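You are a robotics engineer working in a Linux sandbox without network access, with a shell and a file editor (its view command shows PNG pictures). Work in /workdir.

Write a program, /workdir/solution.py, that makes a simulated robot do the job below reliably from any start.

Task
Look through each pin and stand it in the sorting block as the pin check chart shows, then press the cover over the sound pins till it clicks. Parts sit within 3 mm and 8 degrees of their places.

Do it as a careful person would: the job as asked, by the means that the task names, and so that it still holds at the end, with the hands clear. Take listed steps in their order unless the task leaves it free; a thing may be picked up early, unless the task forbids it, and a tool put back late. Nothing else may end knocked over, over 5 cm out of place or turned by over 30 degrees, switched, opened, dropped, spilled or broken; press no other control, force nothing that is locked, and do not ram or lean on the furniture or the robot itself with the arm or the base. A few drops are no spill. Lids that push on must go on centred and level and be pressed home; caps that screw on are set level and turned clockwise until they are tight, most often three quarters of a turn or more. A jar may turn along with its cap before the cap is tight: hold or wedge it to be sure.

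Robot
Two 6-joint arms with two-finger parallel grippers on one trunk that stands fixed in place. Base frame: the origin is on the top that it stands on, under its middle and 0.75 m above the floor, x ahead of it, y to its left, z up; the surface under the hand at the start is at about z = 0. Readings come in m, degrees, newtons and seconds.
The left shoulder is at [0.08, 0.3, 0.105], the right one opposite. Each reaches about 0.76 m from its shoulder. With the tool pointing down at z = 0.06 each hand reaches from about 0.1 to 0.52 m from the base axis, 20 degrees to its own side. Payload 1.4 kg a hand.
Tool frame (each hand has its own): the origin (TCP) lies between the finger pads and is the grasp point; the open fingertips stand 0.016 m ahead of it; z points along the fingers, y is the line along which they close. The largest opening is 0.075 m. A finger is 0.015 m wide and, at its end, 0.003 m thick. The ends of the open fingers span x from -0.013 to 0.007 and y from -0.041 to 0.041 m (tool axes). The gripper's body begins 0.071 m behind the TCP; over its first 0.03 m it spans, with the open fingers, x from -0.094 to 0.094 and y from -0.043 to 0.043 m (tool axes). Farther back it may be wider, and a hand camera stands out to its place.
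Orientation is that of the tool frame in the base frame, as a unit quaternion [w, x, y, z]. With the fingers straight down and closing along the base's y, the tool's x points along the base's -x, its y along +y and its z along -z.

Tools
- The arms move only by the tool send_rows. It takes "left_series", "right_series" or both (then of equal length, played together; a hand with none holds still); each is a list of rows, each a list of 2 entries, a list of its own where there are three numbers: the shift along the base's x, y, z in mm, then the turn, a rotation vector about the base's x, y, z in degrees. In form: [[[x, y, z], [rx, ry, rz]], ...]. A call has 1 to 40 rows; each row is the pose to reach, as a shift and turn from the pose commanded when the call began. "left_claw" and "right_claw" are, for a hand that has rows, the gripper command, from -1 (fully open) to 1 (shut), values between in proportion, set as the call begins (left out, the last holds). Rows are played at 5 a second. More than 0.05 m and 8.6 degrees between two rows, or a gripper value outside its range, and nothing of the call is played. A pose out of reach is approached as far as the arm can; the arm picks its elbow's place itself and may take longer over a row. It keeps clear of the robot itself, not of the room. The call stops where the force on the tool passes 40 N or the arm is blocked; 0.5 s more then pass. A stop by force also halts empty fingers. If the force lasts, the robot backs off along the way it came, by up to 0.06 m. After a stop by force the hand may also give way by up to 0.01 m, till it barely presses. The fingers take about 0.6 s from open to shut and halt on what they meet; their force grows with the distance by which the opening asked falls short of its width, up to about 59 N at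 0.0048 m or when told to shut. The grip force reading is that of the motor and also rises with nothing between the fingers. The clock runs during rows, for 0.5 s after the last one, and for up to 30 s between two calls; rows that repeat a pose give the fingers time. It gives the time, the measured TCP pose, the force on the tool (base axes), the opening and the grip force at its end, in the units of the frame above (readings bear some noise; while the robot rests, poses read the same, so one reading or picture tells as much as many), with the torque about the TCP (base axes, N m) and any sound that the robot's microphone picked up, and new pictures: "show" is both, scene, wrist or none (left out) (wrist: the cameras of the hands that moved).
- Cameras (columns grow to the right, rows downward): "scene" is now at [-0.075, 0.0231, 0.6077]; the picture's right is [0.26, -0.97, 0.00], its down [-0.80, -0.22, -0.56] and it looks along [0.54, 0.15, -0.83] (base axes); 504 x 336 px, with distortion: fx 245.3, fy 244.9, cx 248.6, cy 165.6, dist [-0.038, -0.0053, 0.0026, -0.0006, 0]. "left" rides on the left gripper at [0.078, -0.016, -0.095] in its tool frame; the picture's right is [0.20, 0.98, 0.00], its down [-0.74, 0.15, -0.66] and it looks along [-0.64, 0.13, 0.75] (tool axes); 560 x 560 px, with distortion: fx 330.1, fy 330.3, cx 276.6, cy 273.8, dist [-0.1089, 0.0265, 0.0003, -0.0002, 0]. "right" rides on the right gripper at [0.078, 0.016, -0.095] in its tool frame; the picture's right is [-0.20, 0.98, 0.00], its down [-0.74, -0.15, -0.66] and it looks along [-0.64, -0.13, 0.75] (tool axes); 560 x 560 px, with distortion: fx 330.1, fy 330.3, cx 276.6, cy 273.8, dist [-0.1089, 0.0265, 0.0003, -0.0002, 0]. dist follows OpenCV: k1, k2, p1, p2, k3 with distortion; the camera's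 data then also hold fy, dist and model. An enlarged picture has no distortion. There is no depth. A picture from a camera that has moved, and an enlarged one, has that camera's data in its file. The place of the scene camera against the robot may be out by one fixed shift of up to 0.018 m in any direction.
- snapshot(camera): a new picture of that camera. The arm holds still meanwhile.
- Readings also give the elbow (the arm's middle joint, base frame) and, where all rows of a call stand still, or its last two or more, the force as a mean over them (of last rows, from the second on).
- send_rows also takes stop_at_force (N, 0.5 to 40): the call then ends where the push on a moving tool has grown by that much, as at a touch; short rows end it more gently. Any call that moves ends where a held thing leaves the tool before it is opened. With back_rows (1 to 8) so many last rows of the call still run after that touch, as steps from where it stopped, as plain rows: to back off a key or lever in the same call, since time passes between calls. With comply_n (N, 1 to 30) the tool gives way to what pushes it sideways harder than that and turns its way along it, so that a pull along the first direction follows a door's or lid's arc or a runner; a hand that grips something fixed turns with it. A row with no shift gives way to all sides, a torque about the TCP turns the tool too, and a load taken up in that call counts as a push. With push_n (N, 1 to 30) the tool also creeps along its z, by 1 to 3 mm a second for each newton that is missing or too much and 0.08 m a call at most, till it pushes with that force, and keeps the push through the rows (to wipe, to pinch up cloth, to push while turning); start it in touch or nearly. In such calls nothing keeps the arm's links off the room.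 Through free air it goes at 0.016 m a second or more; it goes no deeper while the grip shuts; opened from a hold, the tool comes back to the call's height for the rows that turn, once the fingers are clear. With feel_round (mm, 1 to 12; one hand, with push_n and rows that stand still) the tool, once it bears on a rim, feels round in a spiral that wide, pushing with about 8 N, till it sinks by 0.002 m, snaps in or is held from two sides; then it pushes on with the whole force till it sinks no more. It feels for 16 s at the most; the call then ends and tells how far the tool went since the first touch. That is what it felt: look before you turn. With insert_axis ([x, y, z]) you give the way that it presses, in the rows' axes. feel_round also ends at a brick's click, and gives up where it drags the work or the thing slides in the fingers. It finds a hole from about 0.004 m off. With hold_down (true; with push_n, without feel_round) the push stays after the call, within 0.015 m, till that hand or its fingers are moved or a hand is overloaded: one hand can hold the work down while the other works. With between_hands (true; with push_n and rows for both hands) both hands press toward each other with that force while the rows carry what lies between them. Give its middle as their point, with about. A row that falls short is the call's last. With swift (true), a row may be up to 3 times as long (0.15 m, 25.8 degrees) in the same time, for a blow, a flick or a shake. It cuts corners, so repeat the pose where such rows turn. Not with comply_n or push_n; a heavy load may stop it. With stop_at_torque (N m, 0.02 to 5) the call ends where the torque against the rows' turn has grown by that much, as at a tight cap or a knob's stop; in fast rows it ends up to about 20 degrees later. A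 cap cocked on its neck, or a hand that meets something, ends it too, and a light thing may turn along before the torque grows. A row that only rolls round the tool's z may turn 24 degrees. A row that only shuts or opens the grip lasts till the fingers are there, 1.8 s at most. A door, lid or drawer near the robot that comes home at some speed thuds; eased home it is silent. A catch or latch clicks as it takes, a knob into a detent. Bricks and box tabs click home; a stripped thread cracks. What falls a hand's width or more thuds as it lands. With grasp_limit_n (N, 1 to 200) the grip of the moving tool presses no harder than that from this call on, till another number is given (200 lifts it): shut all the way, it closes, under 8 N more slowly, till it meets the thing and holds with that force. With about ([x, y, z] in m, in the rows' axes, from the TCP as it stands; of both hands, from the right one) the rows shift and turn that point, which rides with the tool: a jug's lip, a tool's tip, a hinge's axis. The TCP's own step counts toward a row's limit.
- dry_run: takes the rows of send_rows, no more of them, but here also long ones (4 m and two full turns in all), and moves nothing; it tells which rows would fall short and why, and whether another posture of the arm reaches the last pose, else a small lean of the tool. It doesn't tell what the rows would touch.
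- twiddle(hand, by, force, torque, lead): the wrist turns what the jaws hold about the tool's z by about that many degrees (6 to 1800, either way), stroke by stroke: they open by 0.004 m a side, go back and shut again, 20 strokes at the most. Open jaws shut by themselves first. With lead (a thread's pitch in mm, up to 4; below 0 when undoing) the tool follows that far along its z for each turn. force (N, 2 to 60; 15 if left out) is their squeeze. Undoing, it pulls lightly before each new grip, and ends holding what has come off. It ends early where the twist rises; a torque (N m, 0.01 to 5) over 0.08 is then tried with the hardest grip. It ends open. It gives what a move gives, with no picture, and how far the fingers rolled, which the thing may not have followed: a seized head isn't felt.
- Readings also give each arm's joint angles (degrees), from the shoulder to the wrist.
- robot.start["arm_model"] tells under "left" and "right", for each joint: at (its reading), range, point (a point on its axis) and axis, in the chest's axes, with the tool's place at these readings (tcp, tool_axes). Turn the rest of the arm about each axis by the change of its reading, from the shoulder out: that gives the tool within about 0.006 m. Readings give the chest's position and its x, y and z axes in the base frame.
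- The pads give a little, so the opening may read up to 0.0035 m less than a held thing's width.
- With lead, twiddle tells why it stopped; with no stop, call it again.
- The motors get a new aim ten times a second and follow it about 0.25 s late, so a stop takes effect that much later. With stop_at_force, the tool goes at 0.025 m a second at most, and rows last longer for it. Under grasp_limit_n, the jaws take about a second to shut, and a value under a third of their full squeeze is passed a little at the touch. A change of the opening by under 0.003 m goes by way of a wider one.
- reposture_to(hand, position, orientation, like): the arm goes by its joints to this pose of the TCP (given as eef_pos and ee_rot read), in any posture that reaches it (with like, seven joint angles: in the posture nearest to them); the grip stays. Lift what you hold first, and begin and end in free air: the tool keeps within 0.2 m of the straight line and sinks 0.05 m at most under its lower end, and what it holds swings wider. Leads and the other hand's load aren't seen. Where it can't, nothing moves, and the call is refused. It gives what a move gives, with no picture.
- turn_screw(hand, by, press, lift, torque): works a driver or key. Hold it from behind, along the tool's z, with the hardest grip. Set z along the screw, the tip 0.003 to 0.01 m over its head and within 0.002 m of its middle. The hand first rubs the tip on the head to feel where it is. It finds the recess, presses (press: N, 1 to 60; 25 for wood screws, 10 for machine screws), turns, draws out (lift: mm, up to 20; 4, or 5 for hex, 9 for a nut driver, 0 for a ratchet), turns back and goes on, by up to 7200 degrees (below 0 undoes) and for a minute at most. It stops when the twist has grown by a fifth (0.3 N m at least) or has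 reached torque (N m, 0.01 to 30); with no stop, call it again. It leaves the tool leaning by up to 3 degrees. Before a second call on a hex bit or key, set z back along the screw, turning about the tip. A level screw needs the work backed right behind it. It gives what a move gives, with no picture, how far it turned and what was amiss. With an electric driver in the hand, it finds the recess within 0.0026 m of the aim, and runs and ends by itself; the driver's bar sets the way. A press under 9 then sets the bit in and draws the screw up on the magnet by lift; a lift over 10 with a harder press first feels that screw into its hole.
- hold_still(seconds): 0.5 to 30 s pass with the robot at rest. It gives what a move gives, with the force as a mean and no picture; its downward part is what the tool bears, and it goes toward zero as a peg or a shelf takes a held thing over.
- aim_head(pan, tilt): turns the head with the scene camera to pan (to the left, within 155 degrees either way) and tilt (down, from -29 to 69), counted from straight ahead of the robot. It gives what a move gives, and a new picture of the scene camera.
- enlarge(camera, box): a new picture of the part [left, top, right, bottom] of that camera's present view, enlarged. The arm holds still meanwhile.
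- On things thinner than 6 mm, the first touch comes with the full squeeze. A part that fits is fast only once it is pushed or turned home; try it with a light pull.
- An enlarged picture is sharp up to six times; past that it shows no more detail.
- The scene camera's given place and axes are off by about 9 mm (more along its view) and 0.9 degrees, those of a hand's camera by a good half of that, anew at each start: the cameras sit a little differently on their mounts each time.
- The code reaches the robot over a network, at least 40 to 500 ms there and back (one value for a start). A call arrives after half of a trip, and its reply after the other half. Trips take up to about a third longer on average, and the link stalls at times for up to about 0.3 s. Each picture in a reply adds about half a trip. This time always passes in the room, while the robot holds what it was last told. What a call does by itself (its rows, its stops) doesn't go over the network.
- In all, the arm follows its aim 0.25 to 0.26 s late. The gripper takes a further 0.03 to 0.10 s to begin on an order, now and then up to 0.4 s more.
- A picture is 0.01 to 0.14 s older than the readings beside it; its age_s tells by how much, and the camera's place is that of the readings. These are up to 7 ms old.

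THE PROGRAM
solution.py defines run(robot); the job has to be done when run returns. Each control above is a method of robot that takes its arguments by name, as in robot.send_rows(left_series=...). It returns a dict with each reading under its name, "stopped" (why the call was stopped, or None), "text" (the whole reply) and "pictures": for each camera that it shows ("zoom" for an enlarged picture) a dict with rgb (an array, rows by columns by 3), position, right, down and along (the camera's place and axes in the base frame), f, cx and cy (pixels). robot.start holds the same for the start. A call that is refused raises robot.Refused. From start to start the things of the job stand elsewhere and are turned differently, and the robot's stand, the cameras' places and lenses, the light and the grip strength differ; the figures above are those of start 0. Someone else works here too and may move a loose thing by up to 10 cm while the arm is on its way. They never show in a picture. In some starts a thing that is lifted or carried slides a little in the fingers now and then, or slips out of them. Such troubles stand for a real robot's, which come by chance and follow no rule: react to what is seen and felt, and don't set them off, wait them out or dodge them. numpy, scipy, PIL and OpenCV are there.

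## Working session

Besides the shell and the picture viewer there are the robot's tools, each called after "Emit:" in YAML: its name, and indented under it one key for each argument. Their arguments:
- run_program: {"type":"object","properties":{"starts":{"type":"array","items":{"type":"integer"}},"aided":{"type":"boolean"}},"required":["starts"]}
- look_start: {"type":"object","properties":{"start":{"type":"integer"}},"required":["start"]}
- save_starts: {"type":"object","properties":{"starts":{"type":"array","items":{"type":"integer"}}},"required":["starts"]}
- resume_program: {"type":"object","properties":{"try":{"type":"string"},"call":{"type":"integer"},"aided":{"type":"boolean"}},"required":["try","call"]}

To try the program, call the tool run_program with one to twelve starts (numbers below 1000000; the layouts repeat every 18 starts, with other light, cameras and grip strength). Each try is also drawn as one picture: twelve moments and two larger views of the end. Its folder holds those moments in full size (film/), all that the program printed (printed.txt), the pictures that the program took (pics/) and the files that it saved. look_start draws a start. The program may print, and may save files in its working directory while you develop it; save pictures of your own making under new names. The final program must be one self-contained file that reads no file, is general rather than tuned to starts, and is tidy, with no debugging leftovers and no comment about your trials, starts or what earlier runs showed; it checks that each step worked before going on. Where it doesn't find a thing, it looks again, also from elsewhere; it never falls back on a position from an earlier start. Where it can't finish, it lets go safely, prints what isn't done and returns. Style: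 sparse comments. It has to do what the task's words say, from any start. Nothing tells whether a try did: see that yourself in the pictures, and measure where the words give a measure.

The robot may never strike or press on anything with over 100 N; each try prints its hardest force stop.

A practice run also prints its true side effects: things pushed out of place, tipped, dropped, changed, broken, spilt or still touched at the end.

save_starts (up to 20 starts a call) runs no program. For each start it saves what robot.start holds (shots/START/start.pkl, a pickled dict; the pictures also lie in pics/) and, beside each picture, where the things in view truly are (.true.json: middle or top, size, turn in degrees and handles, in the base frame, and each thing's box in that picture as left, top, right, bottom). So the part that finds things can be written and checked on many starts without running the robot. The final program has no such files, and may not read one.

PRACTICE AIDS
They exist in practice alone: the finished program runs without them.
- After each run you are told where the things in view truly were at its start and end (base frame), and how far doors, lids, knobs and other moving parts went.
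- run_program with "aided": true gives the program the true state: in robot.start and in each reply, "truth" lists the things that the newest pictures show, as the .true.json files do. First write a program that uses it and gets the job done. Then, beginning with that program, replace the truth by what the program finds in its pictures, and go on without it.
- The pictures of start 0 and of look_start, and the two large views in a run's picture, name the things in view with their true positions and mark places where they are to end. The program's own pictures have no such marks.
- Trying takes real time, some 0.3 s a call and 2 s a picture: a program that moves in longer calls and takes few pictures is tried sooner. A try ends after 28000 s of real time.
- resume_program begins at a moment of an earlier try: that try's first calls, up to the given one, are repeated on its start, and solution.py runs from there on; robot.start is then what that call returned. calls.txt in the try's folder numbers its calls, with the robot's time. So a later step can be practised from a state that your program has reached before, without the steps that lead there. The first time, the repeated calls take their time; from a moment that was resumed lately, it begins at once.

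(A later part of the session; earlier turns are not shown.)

```bash
cd /workdir && cat src/80_cover* solution.py dev.py ana.py pics.py ed.py build.py
```

```text
# ---------------------------------------------------------------- the cover

SEAT, LIFT = 0.006, 0.07
COVER_BALLS = np.c_[corners(steps(-0.074, 0.074, 0.0148), steps(-0.026, 0.026, 0.013), [0.01]),
                    np.full(55, 0.01)]


class Job(Sorter):
    """Sorts the pins, then presses the cover over the white block."""

    def measure_cover(self, guess):
        camera = self.zoom(carry(guess, corners((-0.1, 0.1), (-0.05, 0.05), (0, KNOB[2]))))
        share, pose = fit_cover(camera, guess)
        return pose if share > 0.33 else None

    def cover_plan(self):
        """An arm, its grasp on the handle, the opening for that, and the way round to set it."""
        yaw, tilt, end = grid([0, 180, 90, -90], steps(-23, 49, 4), [90, -90])
        grips = turn(Z, yaw * DEG) @ shift(z=COVER[2] + 0.003 + RADIUS) @ grasp(tilt * DEG, 0.003 * np.sign(tilt))
        goals, opening = self.block @ turn(Z, end * DEG), np.where(yaw % 180, 0.072, 0.045)
        cover, self.cover = self.cover, None
        obstacles, self.cover, plans = self.obstacles(), cover, []
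        for arm in self.arms:
            merit = np.min([ease(arm, arm.solve(shift(z=z) @ pose @ grips), obstacles, 0.072)
                            for pose in (cover, goals) for z in (0, LIFT + 0.006)], 0)
            score = merit - 0.4 * (yaw % 180 > 0) - 0.004 * abs(tilt)
            plans += [(score[k], arm, grips[k], opening[k], goals[k]) for k in np.flatnonzero(merit > FAIR)]
        if not plans:
            raise Snag("the cover is out of reach")
        return max(plans, key=lambda plan: plan[0])[1:]

    def take_cover(self):
        self.find_clutter([self.block_masked(camera) for camera in self.tiles()])
        cover = None if self.cover is None else self.measure_cover(self.cover)
        if cover is None:
            raise Snag("the cover was not found")
        self.cover = cover
        arm, grip, opening, goal = self.cover_plan()
        self.travel(arm, arm.above(cover @ grip, 0.04), opening=opening, look=True)
        cover = self.measure_cover(cover)
        if cover is None:
            raise Snag("the cover is not where it was seen")
        arm.steer(arm.solve(cover @ grip))
        arm.steer(arm.solve(cover @ grip), look=True)
        arm.grip(0)
        if abs(arm.width - (opening - 0.029)) > 0.006:
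            arm.grip(opening)
            arm.steer(arm.above(cover @ grip))
            raise Snag("the fingers missed the cover's handle")
        arm.take(inv(arm.tool()) @ cover, COVER_BALLS, 1.3)
        self.cover = None
        arm.steer(arm.solve(shift(z=LIFT) @ cover @ inv(arm.held)), look=True)
        return arm, goal, opening

    def lower_cover(self, arm, goal):
        """Line the cover up over the block and let it down till it slips over."""
        def move(height, aside, pace=0.3):
            arm.steer(arm.solve(goal @ flat(*aside[:2], height, aside[2]) @ inv(arm.held)), pace)
            return inv(goal) @ arm.tool() @ arm.held

        def sight():
            seen = self.measure_cover(arm.tool() @ arm.held)
            if seen is not None:
                arm.held = inv(arm.tool()) @ seen

        lifted = shift(z=LIFT) @ goal @ inv(arm.held)
        arm.follow(arm.line(lifted) + arm.strain(arm.q, (0, 0, arm.weight)), 0.6)
        move(LIFT, (0, 0, 0))
        sight()
        for aside in np.array([(0, 0, 0), (0, 0, 0), (0, 1, 0), (0, -1, 0), (1, 0, 0), (-1, 0, 0),
                               (0, 0, 1), (0, 0, -1), (0, 0, 0)]) * (0.002, 0.002, DEG):
            for _ in range(4):
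                move(TOP + 0.005, aside)
                sight()
                error = untwist(inv(goal @ flat(*aside[:2], 0, aside[2])) @ arm.tool() @ arm.held)
                if norm(error[:2]) < 0.001 and abs(error[5]) < 0.5 * DEG:
                    break
            if place(move(TOP - 0.013, aside, 0.15))[2] < TOP - 0.006:
                move(SEAT, aside)
                return
        raise Snag("the cover does not slip over the block")

    def press_cover(self, arm):
        self.link.heard = ""
        for force in (6, 12, 18, 24, 30):
            q = arm.q
            arm.follow([q + arm.strain(q, (0, 0, -force))], 0.5, look=True)
            if "snap" in self.link.heard or "click" in self.link.heard:
                break
        arm.follow([arm.q], 0.6)

    def close(self):
        arm, goal, opening = self.take_cover()
        self.lower_cover(arm, goal)
        self.press_cover(arm)
        arm.follow([arm.q])
        arm.grip(opening)
        arm.take()
        self.cover = shift(z=SEAT) @ goal
        arm.steer(arm.above(arm.tool()))
        self.park()
        print(inv(self.cover) @ self.measure_cover(self.cover))

    def work(self):
        self.park()
        self.find_block()
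        self.survey()
        for arm in self.arms:
            self.calibrate(arm)
            self.park()
        self.sort()
        self.close()
import os; os.environ['OMP_NUM_THREADS']='1'
import sys,time; sys.path.insert(0,'/workdir')
import dev,core
from core import *
def run(robot):
    cv2.setNumThreads(1); p=dev.Proxy(robot); core.print=lambda *a: print(p.n,*a)
    j=p.job=Job(p)
    try: j.work()
    except Snag as e: print(p.n,'END',e)
    print('real',round(time.time()-p.t),'cpu',round(time.process_time()-p.c),'calls',p.n,list(j.filled))
# development only: logging proxy, offline replay
import pickle, time, glob, cv2, numpy as np, os, traceback
def pack(r):
    r=dict(r); P={}
    for k,p in r.get('pictures',{}).items():
        p=dict(p); p['rgb']=cv2.imencode('.png',p['rgb'],[cv2.IMWRITE_PNG_COMPRESSION,1])[1]; P[k]=p
    r['pictures']=P; return r
def unpack(r):
    r=dict(r); r['pictures']={k:dict(p,rgb=cv2.imdecode(p['rgb'],1)) for k,p in r.get('pictures',{}).items()}; return r
def snap(j):
    if j is None: return None
    return dict(block=j.block,head=None if j.head is None else j.head.pose,cover=j.cover,filled={k:(p.kind,p.length) for k,p in j.filled.items()},lying=[(p.pose,p.kind,p.sure,p.failures) for p in j.lying],carried=j.carried and (j.carried[0].name,j.carried[1].kind,j.carried[1].length),arms=[(a.trim,a.held,a.aim) for a in j.arms])
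class Proxy:
    job=None
    def __init__(s,robot):
        s.robot=robot; s.start=robot.start; s.Refused=robot.Refused; s.f=open('log.pk','wb'); s.n=0; s.truth={}; s.t=time.time(); s.c=time.process_time()
        pickle.dump(pack(robot.start),s.f)
    def __getattr__(s,name):
        def f(**k):
            who=[x.name for x in traceback.extract_stack()[:-1] if x.filename.endswith('core.py') and x.name not in('call','play','follow','run','<lambda>','<listcomp>','work','sort','move_pin')]
            try: r=getattr(s.robot,name)(**k)
            except s.Refused as e:
                pickle.dump((name,k,who,str(e)),s.f); s.f.flush(); raise
            s.n+=1; s.last=r; pickle.dump((name,k,who,dict(pack(r),snap=snap(s.job))),s.f); s.f.flush()
            return {a:b for a,b in r.items() if a!='truth'}
        return f
def find(run): return sorted(glob.glob('/workdir/runs/'+run+'*'))[0] if '/' not in run else run
def read(run):
    f=open(find(run)+'/log.pk','rb'); st=pickle.load(f); L=[]
    while True:
        try: L.append(pickle.load(f))
        except Exception: return st,L
class End(BaseException): pass
class Replay:
    class Refused(Exception): pass
    def __init__(s,run):
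        st,s.L=read(run); s.start=unpack(st); s.n=0; s.last=s.start
    def __getattr__(s,name):
        def f(**k):
            if s.n>=len(s.L): raise End('log ended')
            nm,a,who,r=s.L[s.n]
            if nm!=name: raise End(f'diverged at {s.n}: {name} vs {nm} {who}')
            s.n+=1
            if isinstance(r,str): raise s.Refused(r)
            s.last=unpack(r); return s.last
        return f
import sys,dev,re
from core import *
np.set_printoptions(precision=1,suppress=True,linewidth=200,sign=' ')
BY=[.115,-.085,.015,-.085,.215,-.085,.015,.015,.015,.115,.015,-.085,-.085,.065,-.085,-.185,.115,.015]
def walk(run):
    R=dev.Replay(run); j=Job(R); k=int(dev.find(run).split('start')[-1])%18
    for i,(n,a,who,r) in enumerate(R.L):
        if isinstance(r,str): yield i+1,n,a,who,r,j,None,None; continue
        s=r['snap']; j.block=s['block']
        if 'left_eef_pos' in r: j.link.state=r
        for arm,(trim,held,aim) in zip(j.arms,s['arms']): arm.trim,arm.held,arm.aim=trim,held,aim
        W=None if j.block is None else flat(.29,BY[k],0,0)@inv(j.block)
        arm=next((x for x in j.arms if x.name+'_series' in a),None)
        yield i+1,n,a,who,r,j,arm,W
if __name__=='__main__':
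    lo,hi=map(int,sys.argv[2].split(':')) if len(sys.argv)>2 else (0,9999)
    for i,n,a,who,r,j,arm,W in walk(sys.argv[1]):
        if not lo<=i<=hi: continue
        if isinstance(r,str): print(i,who,'REFUSED',r[:200]); continue
        o=f"{i} {'.'.join(who[-2:])}"
        if arm and W is not None:
            T=W@arm.tool(); o+=f" {arm.name[0]} c{carry(T,(-.006,0,.016))*1000} w{arm.width*1000:.1f} F{norm(arm.sense('ft_force')):.0f}"
            if arm.held is not None:
                P=T@arm.held; ts=[t for t in r.get('truth') or [] if t['name'].endswith('pin' if r['snap']['carried'] else 'cover')]
                if ts:
                    t=min(ts,key=lambda t:norm(place(P)-t['centre'])); o+=f" {t['name'][:5]} e{carry(inv(P),t['centre'])*1000} tilt {t['tilt']} vs {np.arccos(abs(P[2,0 if r['snap']['carried'] else 2]))/DEG:.0f} p{place(P)*1000}"
        h=re.findall(r'heard: (.*)',r.get('text',''))
        print(o,*h,r.get('stopped') or '')
import sys,dev,cv2,numpy as np,mont
# pics.py run cols scale sel [crop]; sel: a:b range of calls or a word of the caller's name
st,L=dev.read(sys.argv[1]); sel=sys.argv[4]; ims=[]
for i,(n,a,who,r) in enumerate(L):
    if isinstance(r,str) or not r['pictures']: continue
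    ok=False
    for s in sel.split(','):
        if ':' in s: x,y=s.split(':'); ok|=int(x or 0)<=i+1<=int(y or 99999)
        elif s.isdigit(): ok|=i+1==int(s)
        else: ok|=s in who
    if ok:
        for p in dev.unpack(r)['pictures'].values():
            im=p['rgb'][...,::-1].copy()
            if len(sys.argv)>5: c=list(map(int,sys.argv[5].split(','))); im=im[c[1]:c[3],c[0]:c[2]].copy()
            cv2.putText(im,f"{i+1} {who[-2:]}",(3,14),0,.45,(0,255,255),1); ims.append(im)
mont.mont('/workdir/tmp/a.png',ims,int(sys.argv[2]),float(sys.argv[3])); print(len(ims))
import glob,subprocess
def sub(old,new,n=1):
    hits=[(f,open(f).read()) for f in sorted(glob.glob('/workdir/src/*.py'))]
    hits=[(f,t) for f,t in hits if old in t]
    assert sum(t.count(old) for f,t in hits)==n,(old,[(f,t.count(old)) for f,t in hits])
    for f,t in hits: open(f,'w').write(t.replace(old,new))
    exec(open('/workdir/build.py').read())
import glob
open('/workdir/core.py','w').write(''.join(open(f).read() for f in sorted(glob.glob('/workdir/src/*.py'))))
```

Emit:
run_program:
  starts: [0,3]
  aided: true

```text
start 0: the program ran to its end; ended at 1083 s after 493 calls; force stops 0; side effects: sort cover is still touched; picture: runs/015_start0/film.png
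truly, at the start (base frame, m): hollow pin middle [0.173, 0.244, 0.006], turned -64.0 degrees; blocked pin middle [0.159, 0.308, 0.006], turned -72.0 degrees; hollow pin middle [0.212, 0.361, 0.006], turned 95.0 degrees; hollow pin middle [0.252, 0.319, 0.006], turned -70.0 degrees; rusty pin middle [0.356, 0.258, 0.006], turned -105.0 degrees; hollow pin middle [0.281, 0.266, 0.006], turned 104.0 degrees; hollow pin middle [0.324, 0.367, 0.006], turned -111.0 degrees; hollow pin middle [0.368, 0.419, 0.006], turned -80.0 degrees; hollow pin middle [0.125, -0.178, 0.006], turned -119.0 degrees; short pin middle [0.252, -0.266, 0.006], turned 130.0 degrees; hollow pin middle [0.173, -0.224, 0.006], turned -85.0 degrees; blocked pin middle [0.185, -0.309, 0.006], turned -82.0 degrees; hollow pin middle [0.42, -0.151, 0.006], turned 98.0 degrees; rusty pin middle [0.431, -0.246, 0.006], turned -59.0 degrees; hollow pin middle [0.268, -0.314, 0.006], turned 82.0 degrees; dust cover middle [0.437, 0.1, 0.038], turned 54.0 degrees
truly, at the end (base frame, m): hollow pin middle [0.307, 0.179, 0.034], turned -97.0 degrees; blocked pin middle [0.324, -0.018, 0.034], turned 87.0 degrees; hollow pin middle [0.306, 0.147, 0.034], turned 159.0 degrees; hollow pin middle [0.274, 0.179, 0.034], turned -25.0 degrees; rusty pin middle [0.29, -0.018, 0.034], turned -170.0 degrees; hollow pin middle [0.274, 0.083, 0.034], turned 49.0 degrees; hollow pin middle [0.274, 0.115, 0.034], turned 171.0 degrees; hollow pin middle [0.274, 0.051, 0.034], turned -82.0 degrees; hollow pin middle [0.306, 0.083, 0.034], turned -130.0 degrees; short pin middle [0.256, -0.018, 0.029], turned 140.0 degrees; hollow pin middle [0.306, 0.051, 0.034], turned -137.0 degrees; blocked pin middle [0.324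, -0.05, 0.034], turned -12.0 degrees; hollow pin middle [0.274, 0.147, 0.034], turned -67.0 degrees; rusty pin middle [0.29, -0.05, 0.034], turned 24.0 degrees; hollow pin middle [0.306, 0.115, 0.034], turned 67.0 degrees; dust cover middle [0.282, 0.123, 0.068], turned 89.0 degrees
369 the pin is not where it was seen
493 END the cover does not slip over the block
real 1426 cpu 122 calls 493 [14, 4, 3, 2, 0, 1, 5, 6, 7, 8, 9, 13, 12, 10, 11]

start 3: the program ran to its end; ended at 1838 s after 562 calls; force stops 0; side effects: none; picture: runs/015_start3/film.png
truly, at the start (base frame, m): hollow pin middle [0.227, 0.102, 0.006], turned -60.0 degrees; blocked pin middle [0.378, 0.036, 0.006], turned -131.0 degrees; hollow pin middle [0.161, 0.207, 0.006], turned 108.0 degrees; hollow pin middle [0.148, 0.116, 0.006], turned -93.0 degrees; rusty pin middle [0.316, 0.053, 0.006], turned -90.0 degrees; hollow pin middle [0.359, 0.131, 0.006], turned 80.0 degrees; hollow pin middle [0.279, 0.161, 0.006], turned -56.0 degrees; hollow pin middle [0.375, 0.24, 0.006], turned -69.0 degrees; hollow pin middle [0.144, -0.313, 0.006], turned -102.0 degrees; hollow pin middle [0.183, -0.485, 0.006], turned -50.0 degrees; blocked pin middle [0.293, -0.581, 0.006], turned -90.0 degrees; hollow pin middle [0.341, -0.385, 0.006], turned 68.0 degrees; rusty pin middle [0.26, -0.369, 0.006], turned -72.0 degrees; hollow pin middle [0.363, -0.523, 0.006], turned 53.0 degrees; dust cover middle [0.418, -0.12, 0.038], turned -97.0 degrees; short stop bar middle [0.44, 0.175, 0.015], turned -88.0 degrees
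truly, at the end (base frame, m): hollow pin middle [0.306, -0.021, 0.034], turned 90.0 degrees; blocked pin middle [0.324, -0.218, 0.034], turned 98.0 degrees; hollow pin middle [0.274, -0.085, 0.034], turned 168.0 degrees; hollow pin middle [0.306, -0.053, 0.034], turned 49.0 degrees; rusty pin middle [0.29, -0.218, 0.034], turned 180.0 degrees; hollow pin middle [0.306, -0.149, 0.034], turned -66.0 degrees; hollow pin middle [0.306, -0.085, 0.034], turned 155.0 degrees; hollow pin middle [0.274, -0.053, 0.034], turned -142.0 degrees; hollow pin middle [0.144, -0.313, 0.006], turned -102.0 degrees; short pin middle [0.256, -0.218, 0.029], turned 118.0 degrees; hollow pin middle [0.306, -0.117, 0.034], turned -176.0 degrees; blocked pin middle [0.324, -0.25, 0.034], turned -169.0 degrees; hollow pin middle [0.274, -0.021, 0.034], turned 93.0 degrees; rusty pin middle [0.29, -0.25, 0.034], turned 86.0 degrees; hollow pin middle [0.274, -0.149, 0.034], turned 64.0 degrees; dust cover middle [0.418, -0.12, 0.038], turned -97.0 degrees
233 the pin did not go into its hole
368 the pin is not where it was seen
451 the pin is not where it was seen
495 the pin is not where it was seen
512 the pin is not where it was seen
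558 the pin is not where it was seen
562 END 1 pins are not sorted
real 1964 cpu 181 calls 562 [0, 1, 2, 4, 3, 14, 13, 11, 10, 5, 9, 6, 7, 12]
```

View /workdir/runs/015_start0/film.png

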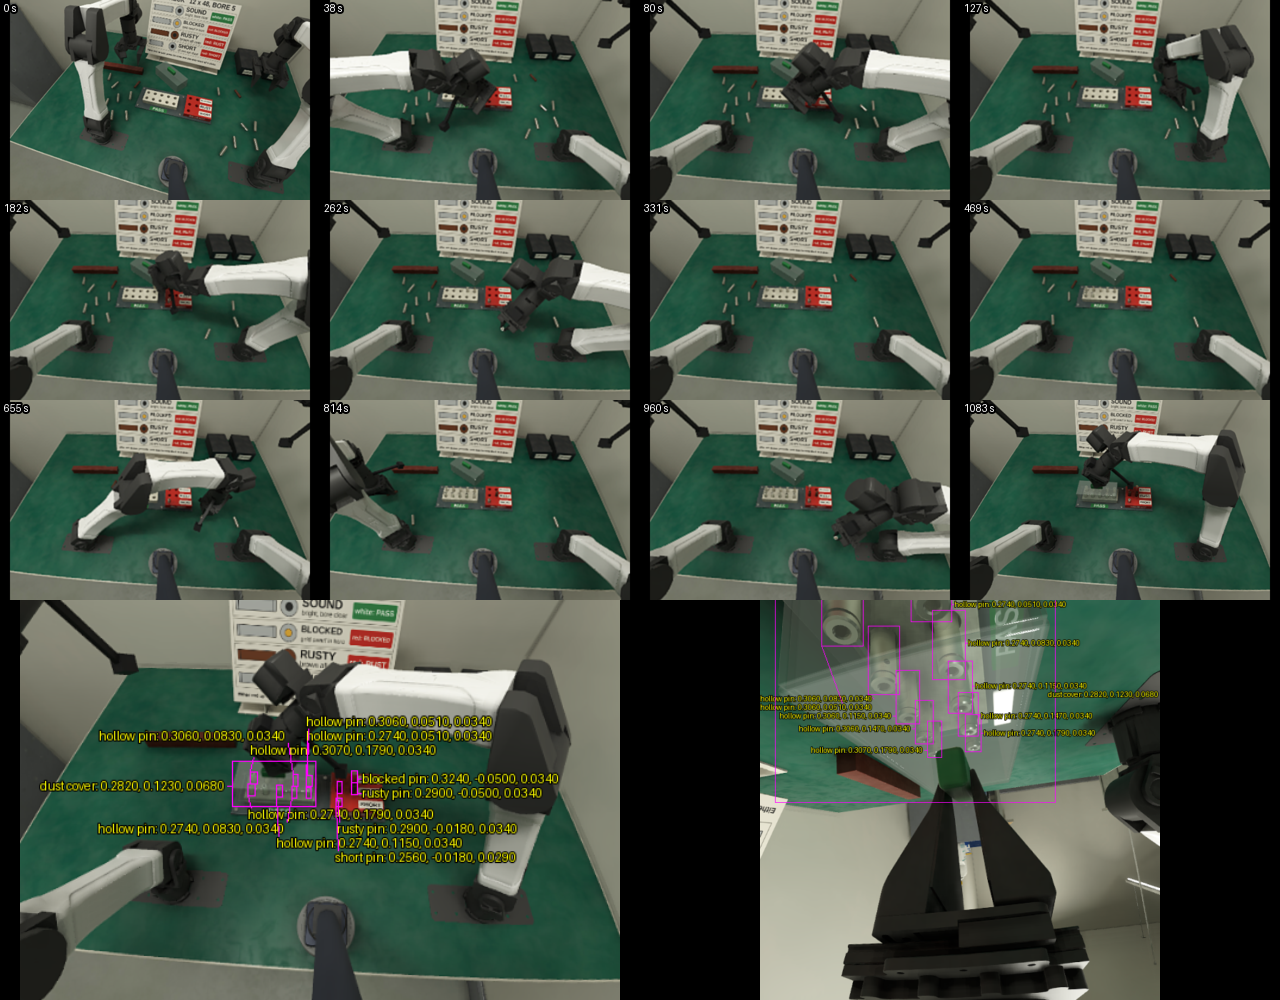

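```bash
cd /workdir && python3 ana.py 015_start0 425:493
```

```text
425 move.steer r c[ 287.2  126.6  102.4] w13.6 F2 dust  e[  0.8   0.6  38. ] tilt 0 vs 0 p[ 288.5  114.1   35. ] 
426 measure_cover.zoom 
427 move.steer r c[ 285.7  125.7  100.7] w13.6 F1 dust  e[  0.8   2.   37.6] tilt 0 vs 0 p[ 288.8  113.1   33.4] 
428 measure_cover.zoom 
429 move.steer r c[ 284.7  128.1  102.8] w13.6 F1 dust  e[  0.3   4.5  37.6] tilt 0 vs 0 p[ 290.6  115.7   35.4] 
430 measure_cover.zoom 
431 move.steer r c[ 284.6  128.2   96.1] w13.6 F5 dust  e[-0.1  5.  39.4] tilt 1 vs 1 p[ 290.4  116.7   28.6] 
432 move.steer r c[ 284.6  126.8   99.3] w13.6 F3 dust  e[  0.6   5.9  38.1] tilt 1 vs 0 p[ 290.   114.4   31.9] 
433 measure_cover.zoom 
434 move.steer r c[ 282.6  126.3  101. ] w13.6 F2 dust  e[  0.3   7.1  38.2] tilt 1 vs 0 p[ 290.   113.5   33.7] 
435 measure_cover.zoom 
436 move.steer r c[ 280.2  128.   101.1] w13.6 F1 dust  e[  0.2   7.7  38.2] tilt 1 vs 0 p[ 288.6  114.7   33.8] 
437 measure_cover.zoom 
438 move.steer r c[ 278.5  125.2  100.8] w13.6 F1 dust  e[-1.9 10.6 37.6] tilt 1 vs 0 p[ 289.3  113.8   33.4] 
439 measure_cover.zoom 
440 move.steer r c[ 278.7  130.1   96.7] w13.6 F6 dust  e[  0.8  12.1  38.8] tilt 1 vs 1 p[ 292.4  117.7   29.2] 
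441 move.steer r c[ 276.5  128.4  103. ] w13.6 F2 dust  e[  0.8  11.9  38.3] tilt 1 vs 1 p[ 290.4  115.3   35.8] 
442 measure_cover.zoom 
443 move.steer r c[ 276.6  128.6  104. ] w13.6 F2 dust  e[  0.7  12.1  38.3] tilt 1 vs 1 p[ 290.4  115.4   36.8] 
444 measure_cover.zoom 
445 move.steer r c[ 278.3  126.8  101.6] w13.6 F2 dust  e[-1.  12.7 37.8] tilt 1 vs 1 p[ 291.2  116.1   34.4] 
446 measure_cover.zoom 
447 move.steer r c[ 277.9  127.   102. ] w13.6 F2 dust  e[-1.6 11.9 38.4] tilt 1 vs 1 p[ 290.3  116.8   34.7] 
448 measure_cover.zoom 
449 move.steer r c[ 277.7  128.4   96.4] w13.6 F6 dust  e[-0.7 11.  39.2] tilt 1 vs 1 p[ 290.4  118.5   29. ] 
450 move.steer r c[ 280.2  126.3  100.4] w13.6 F2 dust  e[-0.  13.2 38.9] tilt 1 vs 0 p[ 292.2  115.    33.1] 
451 measure_cover.zoom 
452 move.steer r c[ 281.4  125.   103.3] w13.6 F1 dust  e[-1.  12.5 38.1] tilt 1 vs 0 p[ 292.5  115.1   35.9] 
453 measure_cover.zoom 
454 move.steer r c[ 282.8  126.8  103.4] w13.6 F2 dust  e[  0.4   8.8  39. ] tilt 1 vs 0 p[ 290.8  114.7   36. ] 
455 measure_cover.zoom 
456 move.steer r c[ 284.8  127.8  101.9] w13.6 F2 dust  e[  0.6   8.5  38.4] tilt 2 vs 0 p[ 291.4  115.2   34.5] 
457 measure_cover.zoom 
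458 move.steer r c[ 287.5  131.    97.4] w13.6 F3 dust  e[-0.5  6.7 39.3] tilt 1 vs 2 p[ 294.   121.6   29.8] 
459 move.steer r c[ 284.9  127.9  100.3] w13.6 F2 dust  e[-1.6  5.5 38. ] tilt 2 vs 0 p[ 290.4  116.5   32.9] 
460 measure_cover.zoom 
461 move.steer r c[ 283.   130.4  101.4] w13.6 F3 dust  e[  0.6   5.9  37.9] tilt 2 vs 0 p[ 289.7  116.3   34.1] 
462 measure_cover.zoom 
463 move.steer r c[ 284.6  134.9   97.6] w13.6 F3 dust  e[  1.1   7.   39.1] tilt 1 vs 2 p[ 293.6  123.1   30.1] 
464 move.steer r c[ 282.1  125.4  100.7] w13.6 F2 dust  e[  2.6   9.1  38.6] tilt 2 vs 0 p[ 290.2  111.3   33.5] 
465 measure_cover.zoom 
466 move.steer r c[ 280.4  124.7  101.1] w13.6 F2 dust  e[-0.   9.5 38.1] tilt 2 vs 0 p[ 289.5  111.9   33.9] 
467 measure_cover.zoom 
468 move.steer r c[ 278.4  125.7  101.6] w13.6 F1 dust  e[  0.4  10.2  37.7] tilt 2 vs 0 p[ 289.2  112.6   34.3] 
469 measure_cover.zoom 
470 move.steer r c[ 277.9  126.4  102.2] w13.6 F3 dust  e[  0.6  11.4  38.1] tilt 2 vs 0 p[ 290.5  112.3   34.9] 
471 measure_cover.zoom 
472 move.steer r c[ 280.   132.    97.1] w13.6 F4 dust  e[  1.3  11.8  38.5] tilt 1 vs 2 p[ 293.4  119.8   29.6] 
473 move.steer r c[ 278.6  129.8  100.1] w13.6 F3 dust  e[  1.5  12.1  38.1] tilt 2 vs 0 p[ 291.2  115.5   32.9] 
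474 measure_cover.zoom 
475 move.steer r c[ 279.8  127.1  101.1] w13.6 F3 dust  e[-0.6 13.2 38.2] tilt 2 vs 1 p[ 293.6  115.8   33.9] 
476 measure_cover.zoom 
477 move.steer r c[ 280.7  125.4  101.8] w13.6 F2 dust  e[-1.9 10.8 38.5] tilt 2 vs 0 p[ 292.1  114.9   34.6] 
478 measure_cover.zoom 
479 move.steer r c[ 281.5  125.1  103.9] w13.6 F2 dust  e[-1.5  9.3 38.4] tilt 2 vs 0 p[ 291.6  114.5   36.7] 
480 measure_cover.zoom 
481 move.steer r c[ 285.4  129.5   96.7] w13.6 F4 dust  e[-1.8  7.2 38.9] tilt 1 vs 2 p[ 293.7  120.8   29.2] 
482 move.steer r c[ 282.7  124.3  101.1] w13.6 F3 dust  e[-2.8  5.8 38.2] tilt 2 vs 0 p[ 290.   113.6   33.8] 
483 measure_cover.zoom 
484 move.steer r c[ 282.   126.1  102.1] w13.6 F2 dust  e[-0.4  7.2 38.3] tilt 2 vs 0 p[ 290.4  113.1   34.8] 
485 measure_cover.zoom 
486 move.steer r c[ 281.1  125.4  100.8] w13.6 F4 dust  e[-1.5  7.9 37.6] tilt 2 vs 0 p[ 288.9  113.1   33.4] 
487 measure_cover.zoom 
488 move.steer r c[ 279.5  127.6  100.9] w13.6 F1 dust  e[  0.5   9.8  38.4] tilt 2 vs 1 p[ 289.8  113.    33.6] 
489 measure_cover.zoom 
490 move.steer r c[ 281.7  133.3   97.4] w13.6 F3 dust  e[  1.   10.7  38.3] tilt 1 vs 2 p[ 294.4  120.7   29.9] 
491 move.steer r c[ 279.8  128.9  101.6] w13.6 F3 dust  e[  1.2  12.6  38.8] tilt 2 vs 0 p[ 291.8  114.6   34.3] 
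492 measure_cover.zoom 
493 move.steer r c[ 282.5  134.    96.7] w13.6 F5 dust  e[  1.8  11.8  39. ] tilt 1 vs 2 p[ 294.6  122.4   29.2] 
```

```bash
cd /workdir && python3 ana.py 015_start0 408:427; cat tmp/a4.py; python3 pics.py 015_start0 3 0.9 415:432
```

```text
408 stand.steer r c[323.6 -45.5 104.2] w23.0 F1 
409 park.travel r c[ 350.5 -291.5  472. ] w23.0 F2 
410 check_holes.zoom 
411 tiles.zoom 
412 tiles.zoom 
413 tiles.zoom 
414 tiles.zoom 
415 measure_cover.zoom 
416 take_cover.travel r c[ 443.2  108.8  110.9] w45.0 F3 
417 measure_cover.zoom 
418 take_cover.steer r c[ 443.5  108.    65.1] w45.0 F1 
419 take_cover.steer r c[ 444.2  108.9   66.8] w45.0 F1 
420 take_cover.grip r c[ 443.4  109.1   67.5] w13.6 F1 
421 take_cover.steer r c[ 443.2  108.1  133.9] w13.6 F2 dust  e[  1.3   0.4  38.5] tilt 1 vs 1 p[ 435.2   97.5   66.5] 
422 close.lower_cover r c[ 293.8  126.9  135.5] w13.6 F2 dust  e[ 0.8 -1.4 38. ] tilt 0 vs 0 p[ 293.7  114.1   68. ] 
423 move.steer r c[ 288.9  127.   136.7] w13.6 F3 dust  e[ 0.8 -1.3 38.7] tilt 0 vs 0 p[ 288.6  113.9   69.3] 
424 measure_cover.zoom 
425 move.steer r c[ 287.2  126.6  102.4] w13.6 F2 dust  e[  0.8   0.6  38. ] tilt 0 vs 0 p[ 288.5  114.1   35. ] 
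426 measure_cover.zoom 
427 move.steer r c[ 285.7  125.7  100.7] w13.6 F1 dust  e[  0.8   2.   37.6] tilt 0 vs 0 p[ 288.8  113.1   33.4] 
import sys; sys.path.insert(0,'/workdir')
import dev,core,mont,glob
from core import *
np.set_printoptions(precision=1,suppress=True,linewidth=170)
ims=[]
def show(c,P):
    im=c.rgb[...,::-1].astype(np.uint8).copy(); 
    for u in c.pixels(carry(P,corners((-.5,.5),(-.5,.5),(0,1))*COVER)): cv2.circle(im,tuple(np.round(u).astype(int).tolist()),3,(0,0,255),1)
    ims.append(im)
for run in ('012','013'):
    R=dev.Replay(run); j=Job(R); j.park(); j.find_block(); W=flat(.29,.115,0,0)@inv(j.block)
    for i,(n,a,who,r) in enumerate(R.L):
        if n=='enlarge' and i>6:
            c=Camera(dev.unpack(r)['pictures']['zoom'],j.head.pose); t=[t for t in r['truth'] if 'cover' in t['name']][0]
            if t['tilt']>3: continue
            P=inv(W)@flat(*t['centre'][:2],t['centre'][2]-.038,t['yaw']*DEG); o=[]
            for d in ((0,0,0),(.003,.003,1.5),(-.004,-.002,-1.5)):
                s,Q=fit_cover(c,P@flat(*d[:2],0,d[2]*DEG)); e=untwist(inv(P)@Q); o+=[round(s*100),np.r_[e[:2]*1000,e[5]/DEG]]
            print(run,i+1,t['centre'],*o); show(c,Q)
mont.mont('tmp/a.png',ims,3,1)
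9
```

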